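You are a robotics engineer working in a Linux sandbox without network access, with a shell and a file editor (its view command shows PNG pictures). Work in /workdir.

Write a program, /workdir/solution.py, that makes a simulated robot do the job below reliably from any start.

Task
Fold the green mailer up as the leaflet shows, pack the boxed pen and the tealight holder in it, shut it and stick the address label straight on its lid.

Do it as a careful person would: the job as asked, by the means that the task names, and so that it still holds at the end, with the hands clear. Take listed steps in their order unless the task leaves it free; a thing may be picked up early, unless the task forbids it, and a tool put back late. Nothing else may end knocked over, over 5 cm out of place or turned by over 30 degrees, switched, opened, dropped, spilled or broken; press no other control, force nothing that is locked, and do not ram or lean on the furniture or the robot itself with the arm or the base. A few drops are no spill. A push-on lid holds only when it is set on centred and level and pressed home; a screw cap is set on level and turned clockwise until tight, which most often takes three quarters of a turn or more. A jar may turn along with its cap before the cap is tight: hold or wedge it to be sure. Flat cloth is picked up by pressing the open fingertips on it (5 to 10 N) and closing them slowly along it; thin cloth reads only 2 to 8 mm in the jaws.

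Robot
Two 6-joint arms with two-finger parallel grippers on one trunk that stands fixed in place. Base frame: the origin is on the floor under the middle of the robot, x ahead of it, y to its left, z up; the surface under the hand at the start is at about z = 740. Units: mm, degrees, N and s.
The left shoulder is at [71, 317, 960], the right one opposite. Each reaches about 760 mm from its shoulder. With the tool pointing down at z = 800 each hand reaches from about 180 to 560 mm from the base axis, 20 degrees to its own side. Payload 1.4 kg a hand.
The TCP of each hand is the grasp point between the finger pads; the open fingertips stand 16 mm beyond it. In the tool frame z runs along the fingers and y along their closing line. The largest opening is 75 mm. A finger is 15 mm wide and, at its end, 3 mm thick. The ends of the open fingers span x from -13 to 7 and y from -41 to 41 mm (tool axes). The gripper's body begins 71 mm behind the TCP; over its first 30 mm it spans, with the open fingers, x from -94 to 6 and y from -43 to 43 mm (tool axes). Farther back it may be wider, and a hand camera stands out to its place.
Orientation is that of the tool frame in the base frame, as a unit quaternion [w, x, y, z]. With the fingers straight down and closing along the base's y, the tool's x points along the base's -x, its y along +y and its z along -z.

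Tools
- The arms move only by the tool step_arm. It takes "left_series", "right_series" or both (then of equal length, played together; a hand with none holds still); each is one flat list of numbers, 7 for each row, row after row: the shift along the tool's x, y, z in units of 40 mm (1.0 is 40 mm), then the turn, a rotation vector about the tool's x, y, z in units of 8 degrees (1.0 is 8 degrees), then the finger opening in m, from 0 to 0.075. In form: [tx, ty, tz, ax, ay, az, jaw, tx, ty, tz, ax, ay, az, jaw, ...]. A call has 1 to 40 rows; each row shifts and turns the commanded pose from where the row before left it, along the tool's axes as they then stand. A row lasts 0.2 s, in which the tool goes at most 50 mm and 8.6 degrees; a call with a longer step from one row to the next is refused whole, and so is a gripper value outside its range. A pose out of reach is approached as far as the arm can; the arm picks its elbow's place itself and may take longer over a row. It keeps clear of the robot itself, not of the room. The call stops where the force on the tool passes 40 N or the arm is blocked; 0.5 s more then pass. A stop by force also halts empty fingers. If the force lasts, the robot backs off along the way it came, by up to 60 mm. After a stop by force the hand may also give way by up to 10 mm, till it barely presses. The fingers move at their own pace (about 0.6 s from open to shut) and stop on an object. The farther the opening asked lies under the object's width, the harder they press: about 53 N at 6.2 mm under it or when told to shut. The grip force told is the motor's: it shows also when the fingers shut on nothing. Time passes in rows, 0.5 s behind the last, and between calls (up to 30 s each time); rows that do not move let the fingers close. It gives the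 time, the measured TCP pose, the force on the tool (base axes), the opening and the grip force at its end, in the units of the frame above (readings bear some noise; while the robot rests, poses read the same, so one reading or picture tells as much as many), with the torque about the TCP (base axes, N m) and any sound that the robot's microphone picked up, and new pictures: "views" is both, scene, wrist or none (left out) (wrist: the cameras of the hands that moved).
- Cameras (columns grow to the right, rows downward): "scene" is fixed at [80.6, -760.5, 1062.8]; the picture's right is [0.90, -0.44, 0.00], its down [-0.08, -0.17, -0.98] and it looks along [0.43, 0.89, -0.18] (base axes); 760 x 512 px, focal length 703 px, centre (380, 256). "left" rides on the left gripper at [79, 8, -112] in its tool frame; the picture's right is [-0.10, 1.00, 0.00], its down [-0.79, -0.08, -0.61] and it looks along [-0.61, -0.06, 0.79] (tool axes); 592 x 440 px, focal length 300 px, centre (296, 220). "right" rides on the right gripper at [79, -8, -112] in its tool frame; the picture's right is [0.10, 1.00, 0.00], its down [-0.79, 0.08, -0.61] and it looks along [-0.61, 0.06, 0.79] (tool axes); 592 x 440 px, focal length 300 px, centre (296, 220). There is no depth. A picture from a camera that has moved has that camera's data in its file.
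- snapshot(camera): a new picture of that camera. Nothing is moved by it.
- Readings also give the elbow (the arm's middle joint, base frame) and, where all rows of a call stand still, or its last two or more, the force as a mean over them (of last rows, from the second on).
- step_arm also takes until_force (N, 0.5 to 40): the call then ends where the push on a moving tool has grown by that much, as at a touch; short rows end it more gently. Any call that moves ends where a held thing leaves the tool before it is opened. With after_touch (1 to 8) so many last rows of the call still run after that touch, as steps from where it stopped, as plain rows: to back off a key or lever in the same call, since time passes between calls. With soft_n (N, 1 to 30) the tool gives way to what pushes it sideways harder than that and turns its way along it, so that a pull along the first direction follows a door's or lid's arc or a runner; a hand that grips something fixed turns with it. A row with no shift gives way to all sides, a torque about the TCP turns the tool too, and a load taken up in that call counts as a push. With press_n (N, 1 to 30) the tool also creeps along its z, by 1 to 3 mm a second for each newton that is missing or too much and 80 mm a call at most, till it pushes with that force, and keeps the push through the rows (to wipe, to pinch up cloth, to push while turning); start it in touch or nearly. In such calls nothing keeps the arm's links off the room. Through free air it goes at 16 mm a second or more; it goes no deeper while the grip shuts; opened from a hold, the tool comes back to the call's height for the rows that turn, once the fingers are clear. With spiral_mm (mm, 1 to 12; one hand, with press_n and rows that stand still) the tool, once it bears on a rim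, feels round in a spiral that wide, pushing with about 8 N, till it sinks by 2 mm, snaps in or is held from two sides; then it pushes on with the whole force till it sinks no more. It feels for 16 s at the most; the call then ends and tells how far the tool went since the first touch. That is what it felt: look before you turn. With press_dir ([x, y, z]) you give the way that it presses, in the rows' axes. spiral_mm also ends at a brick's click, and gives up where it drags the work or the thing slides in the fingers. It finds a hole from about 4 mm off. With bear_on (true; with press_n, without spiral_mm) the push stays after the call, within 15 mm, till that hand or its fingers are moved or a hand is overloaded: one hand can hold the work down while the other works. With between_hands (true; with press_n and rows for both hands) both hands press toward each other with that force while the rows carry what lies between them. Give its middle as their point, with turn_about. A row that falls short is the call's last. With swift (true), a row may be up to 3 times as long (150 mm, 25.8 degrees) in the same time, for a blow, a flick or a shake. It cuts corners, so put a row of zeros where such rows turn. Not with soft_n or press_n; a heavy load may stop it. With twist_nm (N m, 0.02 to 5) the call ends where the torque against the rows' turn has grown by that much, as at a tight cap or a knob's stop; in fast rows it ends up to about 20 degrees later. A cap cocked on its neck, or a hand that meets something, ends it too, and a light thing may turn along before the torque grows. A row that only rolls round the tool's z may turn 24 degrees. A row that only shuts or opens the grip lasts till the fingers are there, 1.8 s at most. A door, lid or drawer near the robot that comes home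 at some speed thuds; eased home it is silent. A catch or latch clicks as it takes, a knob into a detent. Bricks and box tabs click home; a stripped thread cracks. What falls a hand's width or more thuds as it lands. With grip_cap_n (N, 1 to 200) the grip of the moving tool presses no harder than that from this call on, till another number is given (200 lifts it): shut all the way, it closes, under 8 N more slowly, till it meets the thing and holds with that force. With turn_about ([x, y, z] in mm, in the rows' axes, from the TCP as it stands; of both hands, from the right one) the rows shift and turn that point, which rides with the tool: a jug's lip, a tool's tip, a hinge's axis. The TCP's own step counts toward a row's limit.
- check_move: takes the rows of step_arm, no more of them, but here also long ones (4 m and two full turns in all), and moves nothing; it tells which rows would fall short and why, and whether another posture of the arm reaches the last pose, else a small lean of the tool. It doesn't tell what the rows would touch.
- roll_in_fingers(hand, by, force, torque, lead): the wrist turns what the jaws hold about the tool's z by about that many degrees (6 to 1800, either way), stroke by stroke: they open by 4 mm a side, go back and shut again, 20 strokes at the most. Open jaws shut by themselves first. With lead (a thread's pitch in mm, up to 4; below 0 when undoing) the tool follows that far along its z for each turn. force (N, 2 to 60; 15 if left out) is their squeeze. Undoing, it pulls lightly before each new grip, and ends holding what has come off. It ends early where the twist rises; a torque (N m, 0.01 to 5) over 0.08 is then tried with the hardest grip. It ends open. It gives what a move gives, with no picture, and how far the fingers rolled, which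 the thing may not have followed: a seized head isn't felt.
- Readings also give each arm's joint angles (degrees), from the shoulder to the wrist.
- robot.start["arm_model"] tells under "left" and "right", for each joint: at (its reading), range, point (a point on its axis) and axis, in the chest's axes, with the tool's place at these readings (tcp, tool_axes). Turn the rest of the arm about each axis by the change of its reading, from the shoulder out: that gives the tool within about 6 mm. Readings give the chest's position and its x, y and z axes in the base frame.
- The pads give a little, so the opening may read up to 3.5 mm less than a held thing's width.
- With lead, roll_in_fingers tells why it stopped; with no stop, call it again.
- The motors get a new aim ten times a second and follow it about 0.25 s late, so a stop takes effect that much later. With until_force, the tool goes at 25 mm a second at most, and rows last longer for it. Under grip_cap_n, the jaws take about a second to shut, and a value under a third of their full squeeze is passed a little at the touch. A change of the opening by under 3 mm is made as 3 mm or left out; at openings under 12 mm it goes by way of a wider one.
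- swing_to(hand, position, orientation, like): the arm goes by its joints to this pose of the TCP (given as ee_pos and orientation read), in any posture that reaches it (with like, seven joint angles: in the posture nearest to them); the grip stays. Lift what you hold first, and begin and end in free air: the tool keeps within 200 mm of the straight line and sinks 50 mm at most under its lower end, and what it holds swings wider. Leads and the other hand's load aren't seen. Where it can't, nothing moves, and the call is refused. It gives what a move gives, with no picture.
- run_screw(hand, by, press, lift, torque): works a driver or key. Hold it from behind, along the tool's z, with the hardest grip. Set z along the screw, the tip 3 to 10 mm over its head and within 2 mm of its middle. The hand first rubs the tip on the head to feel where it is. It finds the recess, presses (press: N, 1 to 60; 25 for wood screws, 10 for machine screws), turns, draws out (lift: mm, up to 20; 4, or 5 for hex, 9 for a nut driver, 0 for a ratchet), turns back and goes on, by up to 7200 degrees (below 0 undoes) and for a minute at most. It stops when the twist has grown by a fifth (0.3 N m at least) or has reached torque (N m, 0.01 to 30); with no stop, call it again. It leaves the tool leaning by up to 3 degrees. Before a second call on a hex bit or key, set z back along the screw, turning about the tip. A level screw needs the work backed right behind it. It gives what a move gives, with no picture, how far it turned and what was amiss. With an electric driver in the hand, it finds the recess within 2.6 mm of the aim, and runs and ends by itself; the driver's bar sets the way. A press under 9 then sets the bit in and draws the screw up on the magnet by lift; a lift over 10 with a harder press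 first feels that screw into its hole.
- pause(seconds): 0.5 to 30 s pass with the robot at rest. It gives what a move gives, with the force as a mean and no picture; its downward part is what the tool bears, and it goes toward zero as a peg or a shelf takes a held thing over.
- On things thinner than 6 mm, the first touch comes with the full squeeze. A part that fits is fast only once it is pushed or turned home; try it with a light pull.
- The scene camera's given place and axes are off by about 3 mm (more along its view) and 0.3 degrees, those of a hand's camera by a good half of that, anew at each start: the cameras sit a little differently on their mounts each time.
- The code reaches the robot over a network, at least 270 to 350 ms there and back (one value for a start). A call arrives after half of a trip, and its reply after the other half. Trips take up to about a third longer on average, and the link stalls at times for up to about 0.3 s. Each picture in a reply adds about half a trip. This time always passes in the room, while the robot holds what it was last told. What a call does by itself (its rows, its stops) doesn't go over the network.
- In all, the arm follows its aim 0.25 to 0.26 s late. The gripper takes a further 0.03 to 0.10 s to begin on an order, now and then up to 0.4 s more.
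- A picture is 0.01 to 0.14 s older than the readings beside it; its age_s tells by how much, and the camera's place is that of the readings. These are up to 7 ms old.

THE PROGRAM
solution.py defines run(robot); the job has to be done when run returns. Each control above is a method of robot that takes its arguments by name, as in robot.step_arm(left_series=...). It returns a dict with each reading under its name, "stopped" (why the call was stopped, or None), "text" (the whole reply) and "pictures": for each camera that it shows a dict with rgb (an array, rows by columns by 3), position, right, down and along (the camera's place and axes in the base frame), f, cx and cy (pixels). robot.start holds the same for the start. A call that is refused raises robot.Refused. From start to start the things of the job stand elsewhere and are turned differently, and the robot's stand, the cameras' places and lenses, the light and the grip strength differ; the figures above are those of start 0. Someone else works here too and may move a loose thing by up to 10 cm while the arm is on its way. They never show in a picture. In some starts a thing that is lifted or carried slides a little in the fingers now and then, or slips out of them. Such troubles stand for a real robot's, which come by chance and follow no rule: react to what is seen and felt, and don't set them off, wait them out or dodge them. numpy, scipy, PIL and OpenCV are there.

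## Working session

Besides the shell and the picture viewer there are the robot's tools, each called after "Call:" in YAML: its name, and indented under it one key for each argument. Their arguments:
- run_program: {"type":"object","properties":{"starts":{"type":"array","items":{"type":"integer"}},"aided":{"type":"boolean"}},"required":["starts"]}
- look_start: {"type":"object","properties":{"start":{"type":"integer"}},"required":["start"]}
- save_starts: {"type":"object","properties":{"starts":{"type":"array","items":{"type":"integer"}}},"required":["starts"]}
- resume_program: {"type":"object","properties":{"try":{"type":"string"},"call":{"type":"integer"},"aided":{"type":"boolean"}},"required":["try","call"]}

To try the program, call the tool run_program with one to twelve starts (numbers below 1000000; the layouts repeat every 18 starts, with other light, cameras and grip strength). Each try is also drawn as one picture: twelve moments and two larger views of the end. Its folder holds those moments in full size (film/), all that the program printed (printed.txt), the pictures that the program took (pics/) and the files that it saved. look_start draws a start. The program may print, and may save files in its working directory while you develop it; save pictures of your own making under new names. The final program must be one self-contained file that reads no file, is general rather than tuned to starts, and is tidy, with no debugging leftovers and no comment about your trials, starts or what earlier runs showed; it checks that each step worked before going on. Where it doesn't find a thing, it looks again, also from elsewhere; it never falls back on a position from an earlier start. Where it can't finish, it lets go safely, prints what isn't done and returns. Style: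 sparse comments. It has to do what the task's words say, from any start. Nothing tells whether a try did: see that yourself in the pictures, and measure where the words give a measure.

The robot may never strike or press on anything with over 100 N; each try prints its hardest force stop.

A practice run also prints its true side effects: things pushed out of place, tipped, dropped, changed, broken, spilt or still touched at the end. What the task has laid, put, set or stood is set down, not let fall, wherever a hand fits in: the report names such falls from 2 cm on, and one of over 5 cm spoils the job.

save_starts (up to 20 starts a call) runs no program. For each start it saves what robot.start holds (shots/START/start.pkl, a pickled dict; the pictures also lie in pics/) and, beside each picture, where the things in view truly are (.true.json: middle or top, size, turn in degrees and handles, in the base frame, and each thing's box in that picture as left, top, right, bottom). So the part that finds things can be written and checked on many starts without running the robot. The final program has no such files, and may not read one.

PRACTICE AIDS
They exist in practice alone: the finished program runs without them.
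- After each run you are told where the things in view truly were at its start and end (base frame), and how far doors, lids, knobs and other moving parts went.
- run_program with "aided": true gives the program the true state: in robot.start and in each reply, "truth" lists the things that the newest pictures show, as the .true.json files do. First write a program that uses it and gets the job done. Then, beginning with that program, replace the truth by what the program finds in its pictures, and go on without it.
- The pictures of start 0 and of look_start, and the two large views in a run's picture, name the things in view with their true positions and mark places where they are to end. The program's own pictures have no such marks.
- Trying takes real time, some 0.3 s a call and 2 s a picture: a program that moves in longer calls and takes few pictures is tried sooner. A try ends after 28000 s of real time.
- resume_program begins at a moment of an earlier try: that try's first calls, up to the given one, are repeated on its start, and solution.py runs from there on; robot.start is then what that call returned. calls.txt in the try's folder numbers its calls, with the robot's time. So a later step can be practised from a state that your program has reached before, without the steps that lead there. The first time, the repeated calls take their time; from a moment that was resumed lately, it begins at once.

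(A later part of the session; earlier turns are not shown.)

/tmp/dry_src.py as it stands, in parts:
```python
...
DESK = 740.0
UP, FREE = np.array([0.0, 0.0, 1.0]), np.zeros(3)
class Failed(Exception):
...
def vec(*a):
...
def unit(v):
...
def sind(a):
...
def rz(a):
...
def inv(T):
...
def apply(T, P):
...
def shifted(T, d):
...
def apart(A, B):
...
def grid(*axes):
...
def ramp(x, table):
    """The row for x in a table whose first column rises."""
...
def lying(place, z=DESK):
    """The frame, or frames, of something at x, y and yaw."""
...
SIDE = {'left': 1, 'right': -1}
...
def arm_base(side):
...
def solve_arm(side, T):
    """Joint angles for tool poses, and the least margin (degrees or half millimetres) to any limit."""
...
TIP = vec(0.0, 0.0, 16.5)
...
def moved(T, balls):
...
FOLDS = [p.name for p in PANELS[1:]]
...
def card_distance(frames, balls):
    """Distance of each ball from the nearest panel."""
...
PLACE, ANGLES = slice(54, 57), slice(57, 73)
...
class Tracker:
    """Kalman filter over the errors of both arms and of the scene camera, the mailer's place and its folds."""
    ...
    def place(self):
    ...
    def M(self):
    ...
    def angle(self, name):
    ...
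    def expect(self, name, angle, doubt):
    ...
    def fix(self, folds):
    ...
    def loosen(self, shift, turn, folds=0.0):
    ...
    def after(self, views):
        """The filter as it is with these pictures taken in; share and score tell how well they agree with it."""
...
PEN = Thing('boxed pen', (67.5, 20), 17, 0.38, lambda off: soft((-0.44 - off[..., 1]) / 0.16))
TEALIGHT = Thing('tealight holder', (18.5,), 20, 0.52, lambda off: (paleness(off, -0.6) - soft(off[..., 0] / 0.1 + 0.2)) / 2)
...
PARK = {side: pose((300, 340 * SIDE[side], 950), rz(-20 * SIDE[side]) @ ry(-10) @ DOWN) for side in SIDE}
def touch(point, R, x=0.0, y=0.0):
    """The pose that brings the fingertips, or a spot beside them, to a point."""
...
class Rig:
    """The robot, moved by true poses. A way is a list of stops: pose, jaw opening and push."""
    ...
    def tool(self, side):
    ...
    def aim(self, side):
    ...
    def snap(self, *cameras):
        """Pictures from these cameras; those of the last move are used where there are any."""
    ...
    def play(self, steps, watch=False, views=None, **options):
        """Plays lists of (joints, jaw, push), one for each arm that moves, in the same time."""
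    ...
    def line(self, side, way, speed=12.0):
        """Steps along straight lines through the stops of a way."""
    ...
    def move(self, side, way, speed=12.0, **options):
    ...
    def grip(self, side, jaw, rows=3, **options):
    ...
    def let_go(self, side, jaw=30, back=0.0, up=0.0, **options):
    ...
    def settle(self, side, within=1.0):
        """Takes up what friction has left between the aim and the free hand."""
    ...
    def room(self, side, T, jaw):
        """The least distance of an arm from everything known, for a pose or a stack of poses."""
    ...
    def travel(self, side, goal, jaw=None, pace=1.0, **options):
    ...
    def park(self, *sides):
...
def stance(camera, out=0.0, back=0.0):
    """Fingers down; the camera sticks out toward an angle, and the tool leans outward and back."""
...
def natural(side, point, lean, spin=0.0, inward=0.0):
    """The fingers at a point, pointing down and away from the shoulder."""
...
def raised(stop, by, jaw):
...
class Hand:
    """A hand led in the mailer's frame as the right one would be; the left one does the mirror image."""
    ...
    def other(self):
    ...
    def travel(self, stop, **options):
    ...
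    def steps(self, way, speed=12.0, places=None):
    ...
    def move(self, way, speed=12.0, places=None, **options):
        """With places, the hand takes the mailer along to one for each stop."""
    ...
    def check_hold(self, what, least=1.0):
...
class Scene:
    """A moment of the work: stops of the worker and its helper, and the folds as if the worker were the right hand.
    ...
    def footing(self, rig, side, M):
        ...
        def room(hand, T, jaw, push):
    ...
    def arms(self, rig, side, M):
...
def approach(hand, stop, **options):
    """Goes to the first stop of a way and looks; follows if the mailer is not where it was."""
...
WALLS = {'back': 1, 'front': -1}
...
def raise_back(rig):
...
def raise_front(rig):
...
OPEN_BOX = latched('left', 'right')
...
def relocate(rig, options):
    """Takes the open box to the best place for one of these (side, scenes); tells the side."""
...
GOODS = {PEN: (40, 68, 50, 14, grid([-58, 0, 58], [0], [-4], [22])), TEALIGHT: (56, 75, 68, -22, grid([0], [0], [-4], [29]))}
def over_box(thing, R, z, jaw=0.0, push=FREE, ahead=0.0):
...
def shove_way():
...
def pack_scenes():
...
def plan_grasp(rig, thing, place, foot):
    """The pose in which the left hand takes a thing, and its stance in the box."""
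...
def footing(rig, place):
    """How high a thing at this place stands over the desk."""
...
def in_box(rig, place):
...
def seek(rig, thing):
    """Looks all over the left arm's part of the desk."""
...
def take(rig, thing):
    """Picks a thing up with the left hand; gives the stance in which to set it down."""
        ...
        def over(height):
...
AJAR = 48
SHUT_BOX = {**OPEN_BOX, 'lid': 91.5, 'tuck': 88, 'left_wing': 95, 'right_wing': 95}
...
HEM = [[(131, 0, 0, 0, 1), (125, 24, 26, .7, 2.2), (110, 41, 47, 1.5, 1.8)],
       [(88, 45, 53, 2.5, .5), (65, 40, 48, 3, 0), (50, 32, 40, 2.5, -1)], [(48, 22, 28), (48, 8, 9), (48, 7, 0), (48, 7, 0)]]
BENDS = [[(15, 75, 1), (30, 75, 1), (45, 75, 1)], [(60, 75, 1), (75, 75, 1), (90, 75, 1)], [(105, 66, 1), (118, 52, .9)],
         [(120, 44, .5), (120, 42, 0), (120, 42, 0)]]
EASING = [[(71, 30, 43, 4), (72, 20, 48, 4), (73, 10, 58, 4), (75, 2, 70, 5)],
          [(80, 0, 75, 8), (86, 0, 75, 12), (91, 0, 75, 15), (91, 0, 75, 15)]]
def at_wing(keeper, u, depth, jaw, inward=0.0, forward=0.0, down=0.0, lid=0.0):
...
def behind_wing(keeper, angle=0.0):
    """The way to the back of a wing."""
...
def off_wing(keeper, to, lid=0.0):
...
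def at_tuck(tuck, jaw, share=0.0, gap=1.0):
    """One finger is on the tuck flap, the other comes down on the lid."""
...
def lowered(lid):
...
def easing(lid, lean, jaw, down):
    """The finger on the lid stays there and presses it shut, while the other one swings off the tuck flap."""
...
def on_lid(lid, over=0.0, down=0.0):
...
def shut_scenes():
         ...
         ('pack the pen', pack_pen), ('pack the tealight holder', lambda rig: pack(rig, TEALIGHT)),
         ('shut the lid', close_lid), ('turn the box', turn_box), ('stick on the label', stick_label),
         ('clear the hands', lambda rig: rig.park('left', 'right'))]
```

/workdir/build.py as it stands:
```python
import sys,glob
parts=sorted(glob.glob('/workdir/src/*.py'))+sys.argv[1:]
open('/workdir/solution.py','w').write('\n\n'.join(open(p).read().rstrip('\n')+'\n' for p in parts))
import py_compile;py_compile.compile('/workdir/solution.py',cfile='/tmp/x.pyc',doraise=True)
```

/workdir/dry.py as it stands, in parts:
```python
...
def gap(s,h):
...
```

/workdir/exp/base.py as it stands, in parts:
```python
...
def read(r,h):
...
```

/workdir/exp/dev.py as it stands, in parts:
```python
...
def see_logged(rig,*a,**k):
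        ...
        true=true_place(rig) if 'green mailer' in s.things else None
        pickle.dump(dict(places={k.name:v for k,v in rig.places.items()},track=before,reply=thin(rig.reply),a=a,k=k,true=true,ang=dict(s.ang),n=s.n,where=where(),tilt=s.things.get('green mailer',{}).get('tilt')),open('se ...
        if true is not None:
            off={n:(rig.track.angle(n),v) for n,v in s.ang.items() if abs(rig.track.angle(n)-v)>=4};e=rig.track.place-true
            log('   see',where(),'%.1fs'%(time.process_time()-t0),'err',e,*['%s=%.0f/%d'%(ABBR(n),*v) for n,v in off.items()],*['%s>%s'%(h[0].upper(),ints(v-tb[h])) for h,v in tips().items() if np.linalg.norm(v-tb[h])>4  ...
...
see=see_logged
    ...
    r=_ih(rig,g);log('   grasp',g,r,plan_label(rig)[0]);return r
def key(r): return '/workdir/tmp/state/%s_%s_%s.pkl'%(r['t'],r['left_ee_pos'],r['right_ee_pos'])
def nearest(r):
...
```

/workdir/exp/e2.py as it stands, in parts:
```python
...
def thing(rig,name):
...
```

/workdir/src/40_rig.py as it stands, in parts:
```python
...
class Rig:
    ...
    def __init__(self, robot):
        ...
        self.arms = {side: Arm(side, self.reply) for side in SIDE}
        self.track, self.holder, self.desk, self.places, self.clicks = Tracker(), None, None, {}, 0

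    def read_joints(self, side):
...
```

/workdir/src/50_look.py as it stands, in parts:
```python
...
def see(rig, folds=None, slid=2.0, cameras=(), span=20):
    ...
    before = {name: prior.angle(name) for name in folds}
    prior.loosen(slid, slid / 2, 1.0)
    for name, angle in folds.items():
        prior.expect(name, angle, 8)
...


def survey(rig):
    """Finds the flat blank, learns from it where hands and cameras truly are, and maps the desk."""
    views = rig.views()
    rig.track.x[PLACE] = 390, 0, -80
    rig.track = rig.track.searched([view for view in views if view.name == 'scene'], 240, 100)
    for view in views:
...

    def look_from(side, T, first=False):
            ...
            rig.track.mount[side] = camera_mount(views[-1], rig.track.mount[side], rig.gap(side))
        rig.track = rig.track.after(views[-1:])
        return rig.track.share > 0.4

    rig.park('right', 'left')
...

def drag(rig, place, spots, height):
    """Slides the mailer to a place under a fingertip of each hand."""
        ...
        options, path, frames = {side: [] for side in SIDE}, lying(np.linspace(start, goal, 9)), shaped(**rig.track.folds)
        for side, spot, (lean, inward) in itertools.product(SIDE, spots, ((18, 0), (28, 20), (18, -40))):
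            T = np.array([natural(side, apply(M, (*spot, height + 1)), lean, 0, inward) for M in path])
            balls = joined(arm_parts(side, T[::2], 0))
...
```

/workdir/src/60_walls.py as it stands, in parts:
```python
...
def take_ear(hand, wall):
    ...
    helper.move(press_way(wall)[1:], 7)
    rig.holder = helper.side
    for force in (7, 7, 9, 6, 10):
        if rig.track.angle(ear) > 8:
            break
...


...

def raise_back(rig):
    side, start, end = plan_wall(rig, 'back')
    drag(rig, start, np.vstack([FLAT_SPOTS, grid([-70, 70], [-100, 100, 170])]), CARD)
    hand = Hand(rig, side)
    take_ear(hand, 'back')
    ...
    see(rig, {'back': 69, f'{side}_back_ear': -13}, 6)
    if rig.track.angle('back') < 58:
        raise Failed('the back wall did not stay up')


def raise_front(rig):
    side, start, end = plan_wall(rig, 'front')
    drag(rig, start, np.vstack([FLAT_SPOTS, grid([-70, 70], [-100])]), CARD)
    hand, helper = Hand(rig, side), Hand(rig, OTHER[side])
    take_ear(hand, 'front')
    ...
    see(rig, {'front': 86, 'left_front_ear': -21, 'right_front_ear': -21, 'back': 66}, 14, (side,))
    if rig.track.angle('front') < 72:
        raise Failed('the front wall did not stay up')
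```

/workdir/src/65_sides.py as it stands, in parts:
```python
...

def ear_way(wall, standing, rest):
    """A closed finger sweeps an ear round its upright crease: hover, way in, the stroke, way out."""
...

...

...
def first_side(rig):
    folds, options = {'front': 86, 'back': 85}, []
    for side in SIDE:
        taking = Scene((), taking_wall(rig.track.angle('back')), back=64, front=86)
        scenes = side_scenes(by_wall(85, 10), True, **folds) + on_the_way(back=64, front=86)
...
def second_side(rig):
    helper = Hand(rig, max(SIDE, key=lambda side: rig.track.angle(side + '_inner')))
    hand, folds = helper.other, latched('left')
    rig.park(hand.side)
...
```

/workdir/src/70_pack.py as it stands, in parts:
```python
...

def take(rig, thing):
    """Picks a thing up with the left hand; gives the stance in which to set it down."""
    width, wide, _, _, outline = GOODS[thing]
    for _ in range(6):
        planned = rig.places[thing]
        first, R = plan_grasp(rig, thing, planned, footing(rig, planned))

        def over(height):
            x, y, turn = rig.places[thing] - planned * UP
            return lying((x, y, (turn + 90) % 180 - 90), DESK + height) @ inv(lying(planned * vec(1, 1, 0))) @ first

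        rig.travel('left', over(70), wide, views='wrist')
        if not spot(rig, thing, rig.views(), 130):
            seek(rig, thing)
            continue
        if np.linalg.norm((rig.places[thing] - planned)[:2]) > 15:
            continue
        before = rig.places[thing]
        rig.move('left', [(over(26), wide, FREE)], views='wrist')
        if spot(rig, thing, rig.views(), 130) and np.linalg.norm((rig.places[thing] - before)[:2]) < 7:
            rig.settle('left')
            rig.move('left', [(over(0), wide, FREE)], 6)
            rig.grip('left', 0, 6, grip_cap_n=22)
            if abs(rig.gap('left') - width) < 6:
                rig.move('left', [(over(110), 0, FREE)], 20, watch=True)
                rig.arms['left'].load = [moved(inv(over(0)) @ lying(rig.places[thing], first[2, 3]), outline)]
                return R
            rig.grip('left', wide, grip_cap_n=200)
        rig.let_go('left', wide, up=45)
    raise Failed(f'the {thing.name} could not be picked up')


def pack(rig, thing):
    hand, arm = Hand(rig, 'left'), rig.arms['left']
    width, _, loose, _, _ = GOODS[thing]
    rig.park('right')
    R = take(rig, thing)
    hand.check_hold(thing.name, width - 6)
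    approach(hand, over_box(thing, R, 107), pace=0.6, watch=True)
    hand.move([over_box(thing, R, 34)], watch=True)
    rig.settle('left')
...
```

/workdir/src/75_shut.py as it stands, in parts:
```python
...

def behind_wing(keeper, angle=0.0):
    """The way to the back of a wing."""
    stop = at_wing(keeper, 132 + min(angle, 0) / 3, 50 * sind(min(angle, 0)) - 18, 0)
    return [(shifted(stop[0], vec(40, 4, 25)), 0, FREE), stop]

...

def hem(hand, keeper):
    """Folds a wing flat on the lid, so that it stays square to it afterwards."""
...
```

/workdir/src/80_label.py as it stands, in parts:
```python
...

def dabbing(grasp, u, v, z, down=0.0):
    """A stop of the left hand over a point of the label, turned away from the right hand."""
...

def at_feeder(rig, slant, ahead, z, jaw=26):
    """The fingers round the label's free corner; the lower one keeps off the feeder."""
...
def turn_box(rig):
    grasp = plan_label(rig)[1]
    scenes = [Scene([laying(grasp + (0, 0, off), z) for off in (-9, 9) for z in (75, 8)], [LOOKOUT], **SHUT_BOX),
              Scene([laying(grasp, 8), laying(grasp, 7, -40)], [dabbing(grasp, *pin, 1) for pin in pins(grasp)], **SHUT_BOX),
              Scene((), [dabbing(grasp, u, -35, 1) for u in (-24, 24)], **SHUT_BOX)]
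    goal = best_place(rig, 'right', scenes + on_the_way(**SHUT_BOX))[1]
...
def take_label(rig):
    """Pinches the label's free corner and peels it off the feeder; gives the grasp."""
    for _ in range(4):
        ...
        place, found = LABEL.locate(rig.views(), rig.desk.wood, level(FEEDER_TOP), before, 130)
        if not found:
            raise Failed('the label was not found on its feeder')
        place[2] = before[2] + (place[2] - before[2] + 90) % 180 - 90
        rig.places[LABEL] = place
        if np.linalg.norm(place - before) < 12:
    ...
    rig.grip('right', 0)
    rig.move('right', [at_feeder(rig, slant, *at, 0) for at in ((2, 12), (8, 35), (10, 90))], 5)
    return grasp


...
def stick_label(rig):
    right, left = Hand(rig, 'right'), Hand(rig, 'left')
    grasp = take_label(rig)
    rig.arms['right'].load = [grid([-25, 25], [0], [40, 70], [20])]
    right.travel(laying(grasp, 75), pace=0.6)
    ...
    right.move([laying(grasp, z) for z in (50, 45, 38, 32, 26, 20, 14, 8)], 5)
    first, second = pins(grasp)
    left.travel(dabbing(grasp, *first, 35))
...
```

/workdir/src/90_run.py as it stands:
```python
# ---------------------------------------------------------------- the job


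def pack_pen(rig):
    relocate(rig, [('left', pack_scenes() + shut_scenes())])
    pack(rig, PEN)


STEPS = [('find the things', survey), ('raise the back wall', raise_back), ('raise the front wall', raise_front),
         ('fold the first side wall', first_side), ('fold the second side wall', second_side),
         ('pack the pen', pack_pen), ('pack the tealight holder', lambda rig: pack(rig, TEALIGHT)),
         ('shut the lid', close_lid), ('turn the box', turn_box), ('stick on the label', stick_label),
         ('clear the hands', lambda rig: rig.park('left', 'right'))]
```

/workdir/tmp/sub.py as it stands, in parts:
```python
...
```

```bash
cd /workdir && cat > /tmp/e7.py <<'E'
exec(open('tmp/sub.py').read())
redo('80_',"def dabbing(","def at_feeder",'''def pinning(grasp):
    """Two stops at which the left hand holds the label down, turned away from the right hand."""
    turn, *points = ramp(grasp[2], [(70, 0, 15, 28, 12, 8), (115, 45, 23, -28, 21, -8)])
    R = rz(turn) @ stance(45, 10 - 0.3 * turn, 10 - 0.2 * turn)
    return [(touch(apply(LABEL_SPOT, (u, v, 0)) * vec(-1, 1, 1), R), 0, FREE) for u, v in (points[:2], points[2:])]


def dab(T):
    return [(shifted(T, UP * z), 0, -down * UP) for z, down in ((12, 0), (3, 0), (1, 3), (1, 6), (12, 0))]


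''')
redo('80_',"    scenes = [Scene([laying(grasp + ","    goal = ",'''    scenes = [Scene([laying(grasp + (0, 0, off), z) for off in (-9, 9) for z in (75, 8)], [LOOKOUT], **SHUT_BOX),
              Scene([laying(grasp, 8), laying(grasp, 7, -40)], pinning(grasp) + [raised(pinning(grasp)[0], 35, 0)], **SHUT_BOX)]
''')
redo('80_',"    first, second = pins(grasp)",None,'''    first, second = pinning(grasp)
    left.travel(raised(first, 35, 0))
    left.move(dab(first[0]) + dab(second[0])[:-1])
    right.move([raised(laying(grasp, 7, ahead), 5, 14) for ahead in (0.5, 0.5, 0.5, -8, -16, -28, -40)], 4)
    left.move([second, raised(second, 35, 0)])
    rig.park('left', 'right')


def smooth_label(rig):
    """Presses the label down all over."""
    points = apply(rig.track.M @ LABEL_SPOT, grid([23, 0, -23], [35, 12, -12, -35], [0]))
    rig.travel('left', natural('left', points[0] + UP * 30, 14), 0)
    for row in points.reshape(3, 4, 3):
        rig.move('left', [stop for point in row for stop in dab(natural('left', point, 14))], 10)
    rig.move('left', [(natural('left', points[5] + UP * 120, 14), 0, FREE)], 25, views='both')
    see(rig)
''')
sub('90_',"('stick on the label', stick_label),","('stick on the label', stick_label), ('press the label down', smooth_label),")
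E
python3 /tmp/e7.py; python3 build.py exp/dev.py; python3 dry.py -v --8 8 13 2 15 2>&1 | cut -c1-400 | grep -v '^ *$'
```

```text
start 8 [339.   6. -57.] edge 156.0
   box [360.  74.   8.]  
         R11[360.  74.   8.]a0=4
   label [360.  74.   8.] arms 18 body-body approach:1296  
   label down [360.  74.   8.]  
   hands [360.  74.   8.]  
   calls 34 t 110 cpu 4
start 13 [ 318. -145.  -64.] edge 180.0
   box [340.  33.   8.]  
         R39[340.  33.   8.]a0=4 t1=3 f5=23
   label [340.  33.   8.] thing 3 rbody take_label:2049 arms 18 body-body approach:1296  
   label down [340.  33.   8.]  
   hands [340.  33.   8.]  
   calls 39 t 120 cpu 6
start 2 [482. 130. -61.] edge 324.0
   box [473. 140. -20.] ik 5 rdrag:1331  
         R4[473. 140. -20.]
   label [473. 140. -20.] ik 7 rtake_label:2041  
   label down [473. 140. -20.]  
   hands [473. 140. -20.]  
   calls 34 t 112 cpu 4
start 15 [ 403.   55. -123.] edge 180.0
   box [427.  74. -40.]  
         R3[427.  74. -40.]
   label [427.  74. -40.]  
   label down [427.  74. -40.]  
   hands [427.  74. -40.]  
   calls 29 t 101 cpu 3
```

```bash
cd /workdir && cat > /tmp/e8.py <<'E'
exec(open('tmp/sub.py').read())
# survey
sub('50_','''    views = rig.views()
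    rig.track.x[PLACE] = 390, 0, -80
''','''    rig.track = Tracker()
    views = rig.snap('scene')
    rig.track.x[PLACE] = 390, 0, -80
''')
sub('50_','''        rig.track = rig.track.after(views[-1:])
        return rig.track.share > 0.4
''','''        return see(rig, slid=0)
''')
sub('50_','''    prior.loosen(slid, slid / 2, 1.0)
''','''    prior.loosen(slid, slid / 2, min(slid / 2, 1))
''')
sub('50_','''        for side, spot, (lean, inward) in itertools.product(SIDE, spots, ((18, 0), (28, 20), (18, -40))):
''','''        on_card = card_distance(frames, np.c_[spots, np.tile((height, 0), (len(spots), 1))]) < 5
        for side, spot, (lean, inward) in itertools.product(SIDE, spots[on_card], ((18, 0), (28, 20), (18, -40))):
''')
sub('50_','''def drag(rig''','''def review(rig):
    """Measures the mailer's place and all its loose folds anew, from both sides."""
    for side in SIDE:
        middle = rig.track.M[:3, 3]
        way = unit((middle - arm_base(side)) * vec(1, 1, 0))
        poses = [natural(side, middle - short * way + UP * z, 0) for short, z in ((130, 200), (160, 230), (100, 270), (200, 270))]
        for T in [T for T in poses if solve_arm(side, T)[1] > 10 and rig.room(side, T, 75) > 40][:1]:
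            rig.travel(side, T, 75, views='both')
        see(rig, rig.track.folds, 15, ('scene', side), 60)
        rig.park(side)


def drag(rig''')
# walls
sub('60_','''    rig.holder = helper.side
    for force in''','''    rig.holder = helper.side
    rig.track.expect(wall, 0, 1)
    for force in''')
sub('60_','''def raise_back(rig):
''','''def raise_back(rig):
    if rig.track.angle('back') > 52:
        return
''')
sub('60_',"    if rig.track.angle('back') < 58:","    if rig.track.angle('back') <= 52:")
sub('60_','''def raise_front(rig):
''','''def raise_front(rig):
    if rig.track.angle('front') > 70:
        return
''')
sub('60_',"    if rig.track.angle('front') < 72:","    if rig.track.angle('front') <= 70:")
# sides
sub('65_','''    folds, options = {'front': 86, 'back': 85}, []
    for side in SIDE:
''','''    if is_latched(rig, 'left') or is_latched(rig, 'right'):
        return
    folds, options = {'front': 86, 'back': 85}, []
    begun = [side for side in SIDE if max(rig.track.angle(f'{side}_{wall}_ear') for wall in WALLS) > 40]
    for side in begun or SIDE:
''')
sub('65_','''    helper = Hand(rig, max(SIDE, key=lambda side: rig.track.angle(side + '_inner')))
''','''    if is_latched(rig, 'left') and is_latched(rig, 'right'):
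        return
    helper = Hand(rig, 'left' if is_latched(rig, 'left') else 'right')
''')
sub('65_','''def ear_way(''','''def is_latched(rig, side):
    return rig.track.fixed[FOLDS.index(side + '_inner')]


def ear_way(''')
# packing
redo('70_','def take(rig',None,'''def take(rig, thing):
    """Picks a thing up with the left hand; gives the stance in which to set it down, or none if it lies in the box."""
    width, wide, _, _, outline = GOODS[thing]
    for _ in range(7):
        planned = rig.places[thing]
        first, R = plan_grasp(rig, thing, planned, footing(rig, planned))

        def over(height):
            x, y, turn = rig.places[thing] - planned * UP
            return lying((x, y, (turn + 90) % 180 - 90), DESK + height) @ inv(lying(planned * vec(1, 1, 0))) @ first

        rig.travel('left', over(110 if in_box(rig, planned) else 70), wide, views='wrist')
        if not spot(rig, thing, rig.views(), 130):
            seek(rig, thing)
            continue
        if in_box(rig, rig.places[thing]):
            return None
        if np.linalg.norm((rig.places[thing] - planned)[:2]) > 15:
            continue
        before = rig.places[thing]
        rig.move('left', [(over(26), wide, FREE)], views='wrist')
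        if spot(rig, thing, rig.views(), 130) and np.linalg.norm((rig.places[thing] - before)[:2]) < 7:
            rig.settle('left')
            rig.move('left', [(over(0), wide, FREE)], 6)
            rig.grip('left', 0, 6, grip_cap_n=22)
            if abs(rig.gap('left') - width) < 6:
                rig.taken_at = over(0)
                rig.arms['left'].load = [moved(inv(over(0)) @ lying(rig.places[thing], first[2, 3]), outline)]
                rig.move('left', [(over(110), 0, FREE)], 20, watch=True)
                return R
            rig.grip('left', wide, grip_cap_n=200)
        rig.let_go('left', wide, up=45)
    raise Failed(f'the {thing.name} could not be picked up')


def put_back(rig):
    """Returns what the left hand still holds to where it was taken."""
    if rig.arms['left'].load and rig.gap('left') > 20:
        rig.move('left', [(shifted(rig.aim('left'), UP * max(DESK + 125 - rig.aim('left')[2, 3], 0)), 0, FREE)])
        rig.travel('left', shifted(rig.taken_at, UP * 60), pace=0.6)
        rig.move('left', [(rig.taken_at, 0, -2 * UP)], 6)
        rig.grip('left', 75, grip_cap_n=200)
    rig.arms['left'].load = []


def set_down(hand, thing, R):
    rig, (width, _, loose, _, _) = hand.rig, GOODS[thing]
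    hand.check_hold(thing.name, width - 6)
    approach(hand, over_box(thing, R, 107), pace=0.6, watch=True)
    hand.move([over_box(thing, R, 34)], watch=True)
    rig.settle('left')
    hand.check_hold(thing.name, width - 6)
    for ahead in (0, -5, 5):
        hand.move([over_box(thing, R, z, 0, -down * UP, ahead) for z, down in ((30, 0), (10, 0), (8, 3))], 5)
        if apply(rig.tool('left'), TIP)[2] < DESK + 13:
            break
    rig.arms['left'].load, rig.arms['left'].push = [], FREE
    rig.grip('left', loose, grip_cap_n=200)
    rig.places[thing] = vec(*apply(rig.track.M, (0, GOODS[thing][3], 0))[:2], rig.track.place[2])
    hand.move([over_box(thing, R, 45 if thing is PEN else 112, loose, FREE, ahead)], views=None if thing is PEN else 'both')


def pack(rig, thing):
    hand = Hand(rig, 'left')
    rig.park('right')
    R = take(rig, thing)
    if R is not None:
        set_down(hand, thing, R)
    if thing is PEN:
        hand.move(shove_way()[:3])
        hand.move(shove_way()[3:], 8, views='both')
    see(rig, slid=3, cameras=('left',))
    if not spot(rig, thing, [view for view in rig.views() if view.name == 'left'], 70) or not in_box(rig, rig.places[thing]):
        raise Failed(f'the {thing.name} is not in the box')
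''')
sub('40_',"        self.track, self.holder, self.desk, self.places, self.clicks = Tracker(), None, None, {}, 0\n",
"        self.track, self.desk, self.places, self.clicks = Tracker(), None, {}, 0\n        self.holder = self.taken_at = self.grasp = None\n")
# label
sub('80_','''    """Pinches the label's free corner and peels it off the feeder; gives the grasp."""''','''    """Pinches the label's free corner and peels it off the feeder."""''')
sub('80_','''(10, 90))], 5)
    return grasp
''','''(10, 90))], 5)
    rig.grasp = grasp
''')
sub('80_','''    if not found:
        raise Failed('the label is not in the hand')
''','''    if not found:
        rig.grasp = None
        raise Failed('the label is not in the hand')
''')
sub('80_','''    grasp = take_label(rig)
    rig.arms['right'].load =''','''    if rig.grasp is None:
        take_label(rig)
    grasp, rig.arms['right'].load = rig.grasp,''')
sub('80_','''    right.move([raised(laying(grasp, 7, ahead)''','''    rig.grasp = None
    right.move([raised(laying(grasp, 7, ahead)''')
# lid
sub('75_','''def behind_wing(keeper, angle=0.0):
    """The way to the back of a wing."""
    stop = at_wing(keeper, 132 + min(angle, 0) / 3, 50 * sind(min(angle, 0)) - 18, 0)
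''','''def behind_wing(keeper, angle=0.0, lid=0.0):
    """The way to the back of a wing."""
    stop = at_wing(keeper, 132 + min(angle, 0) / 3, 50 * sind(min(angle, 0)) - 18, 0, lid=lid)
''')
redo('75_','def hem(hand',None,'''def lid_angle(rig):
    return rig.track.angle('back') + rig.track.angle('lid') - OPEN_BOX['back']


def hem(hand, keeper, lid=0.0):
    """Folds a wing flat on the lid, so that it stays square to it afterwards."""
    rig, wing = hand.rig, hand.side + '_wing'
    for _ in range(3):
        hand.travel(behind_wing(keeper, rig.track.angle(wing), lid)[0], views='both')
        see(rig, {wing: rig.track.angle(wing) - 10}, span=35)
        hand.move(behind_wing(keeper, rig.track.angle(wing), lid), 8)
        for rows in HEM:
            hand.move([at_wing(keeper, *row, lid=lid) for row in rows], 8)
        if rig.gap(hand.side) > 4.5:
            return rig.track.expect(wing, 172, 2)
        hand.move(off_wing(keeper, 175, lid), views='both')
        see(rig, {wing: 30}, 8, span=60)
    raise Failed(f'the {hand.side} wing could not be folded')


def fold_wings(keeper, tucker):
    """Ends with the keeper holding the lid by its wing; gives the lid's angle."""
    rig = keeper.rig
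    if rig.track.angle(tucker.side + '_wing') > 70:
        rig.park(tucker.side)
        lid = lid_angle(rig)
        hem(keeper, True, lid)
        return lid
    rig.park(keeper.side)
    approach(tucker, at_wing(False, 170, 15, 30))
    lid = lid_angle(rig)
    tucker.move([at_wing(False, u, 15, 30, lid=lid) for u in (170, 50)])
    tucker.move([at_wing(False, 50, 2, 0, lid=lid)] * 3 + [at_wing(False, 50, 2, 0)])
    tucker.check_hold('lid')
    rig.holder = tucker.side
    hem(keeper, True)
    rig.holder = None
    tucker.move(off_wing(False, 175), views='both')
    rig.holder = keeper.side
    see(rig, {'lid': 0}, 4)
    hem(tucker, False)
    rig.holder = None
    tucker.move(off_wing(False, 150), views='both')
    see(rig, {tucker.side + '_wing': 92}, 4)
    return 0.0


def tuck_in(keeper, tucker):
    rig, start = keeper.rig, fold_wings(keeper, tucker)
    keeper.move([at_wing(True, 48, 7, 0, down=9, lid=lid) for lid in np.linspace(start, AJAR, 4)], 8, views='both')
    see(rig, {'lid': AJAR}, 5)
    held = rig.aim(keeper.side)
    approach(tucker, at_tuck(0, 75, 0, 25))
    tucker.move([at_tuck(0, 75, 0, 4)])
    for rows in BENDS:
        way = [at_tuck(*row) for row in rows]
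        backing = [(held, 0, rig.track.M[:3, :3] @ vec(0, -push[1], -9)) for _, _, push in way]
        rig.play({tucker.side: tucker.steps(way, 8), keeper.side: rig.line(keeper.side, backing)})
    keeper.move(off_wing(True, 150, AJAR))
    rig.track.expect(keeper.side + '_wing', 103, 3)
    rig.track.expect('tuck', 88, 2)
    for lids in ((54, 60), (66, 70)):
        tucker.move([lowered(lid) for lid in lids], 6)
    for rows in EASING:
        tucker.move([easing(*row) for row in rows], 6)
    tucker.move([easing(90, 0, 75, 0), raised(easing(90, 0, 75, 0), 60, 75)], views='both')
    see(rig, {'lid': 89}, 8, (keeper.side,), 50)


def close_lid(rig):
    if rig.track.angle('lid') < 68:
        keeper = Hand(rig, relocate(rig, [(side, shut_scenes()) for side in SIDE]))
        tuck_in(keeper, keeper.other)
        rig.park(keeper.side)
        if rig.track.angle('lid') < 68:
            raise Failed('the tuck flap did not go in')
    hand = Hand(rig, max(SIDE, key=lambda side: apart(rig.aim(side), PARK[side])[0]))
    approach(hand, on_lid(rig.track.angle('lid'), 25))
    hand.move([on_lid(rig.track.angle('lid'), 3), on_lid(90, 0, 12)], 6)
    hand.move([on_lid(92, 0, 20)] * 2)
    hand.move([on_lid(90), on_lid(90, 60)], views='both')
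    see(rig, {'lid': 91}, 6, (hand.other.side,), 50)
    if rig.track.angle('lid') < 84:
        raise Failed('the lid did not stay shut')
    rig.track.fix(SHUT_BOX)
''')
open('src/90_run.py','w').write('''# ---------------------------------------------------------------- the job


def pack_pen(rig):
    relocate(rig, [('left', pack_scenes() + shut_scenes())])
    pack(rig, PEN)


STEPS = [('find the things', survey), ('raise the back wall', raise_back), ('raise the front wall', raise_front),
         ('fold the first side wall', first_side), ('fold the second side wall', second_side),
         ('pack the pen', pack_pen), ('pack the tealight holder', lambda rig: pack(rig, TEALIGHT)),
         ('shut the lid', close_lid), ('turn the box', turn_box), ('stick on the label', stick_label),
         ('press the label down', smooth_label), ('clear the hands', lambda rig: rig.park(*SIDE))]


def withdraw(rig):
    """Lets go of everything but the label, and takes the hands away."""
    rig.holder = None
    with contextlib.suppress(Failed):
        put_back(rig)
    for side in SIDE:
        jaw = 0 if side == 'right' and rig.grasp is not None else min(rig.gap(side) + 25, 75)
        for back, up in ((55, 0), (30, 40), (0, 55), (0, 0)) * (apart(rig.aim(side), PARK[side])[0] > 40):
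            with contextlib.suppress(Failed):
                rig.let_go(side, jaw, back, up, grip_cap_n=200)
                break
    for side in 2 * list(SIDE):
        with contextlib.suppress(Failed):
            rig.park(side)


def attempt(rig, step, tries=4):
    for k in range(tries):
        try:
            if k and rig.desk and rig.grasp is None:
                review(rig)
            return step(rig)
        except Failed as trouble:
            print('Trouble:', trouble)
            withdraw(rig)
    raise Failed


def run(robot):
    rig = Rig(robot)
    for k, (_, step) in enumerate(STEPS):
        try:
            attempt(rig, step)
        except Failed:
            print('Not done:', '; '.join(name for name, _ in STEPS[k:]))
            return
    print('The mailer is packed, shut and labelled.')
''')
sub('exp/dev.py',"def key(r):","""_wd=withdraw
def withdraw(rig):
    import sys;e=sys.exc_info()[1];log('TROUBLE @%d'%rig.robot.n,str(e)[:60],*['%s:%d'%(x.name,x.lineno) for x in traceback.extract_tb(e.__traceback__) if x.name not in('stages','attempt','play_logged','see_logged')][:4]);_wd(rig)
def print(*a,**k):
    import builtins;builtins.print(*([a[0],str(a[1])[:70]] if a[:1]==('Trouble:',) else a),**k)
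def key(r):""")
sub('exp/dev.py',"        if true is not None:\n","        if true is not None and rig.desk:\n")
sub('exp/dev.py',"        pickle.dump(dict(places=","        if rig.desk: pickle.dump(dict(places=")
E
python3 /tmp/e8.py; python3 build.py exp/dev.py; grep -n "rig.grasp," src/80_label.py; python3 dry.py 13 2>&1 | cut -c1-300 | grep -v '^ *$'
```

```text
103:    grasp, rig.arms['right'].load = rig.grasp, [grid([-25, 25], [0], [40, 70], [20])]
start 13 [ 318. -145.  -64.] edge 180.0
   front wall [ 353. -107.  -85.] ik 6 rlet_go:1005 
   first side wall [ 347. -134. -110.] thing -3 rcam drag:1345 
   second side wall [413. -87. -90.] ik 4 rpark:1071 
   label [347.  40.   5.] thing 3 rbody take_label:2114 arms 18 body-body approach:1297 
   calls 223 t 622 cpu 45
```

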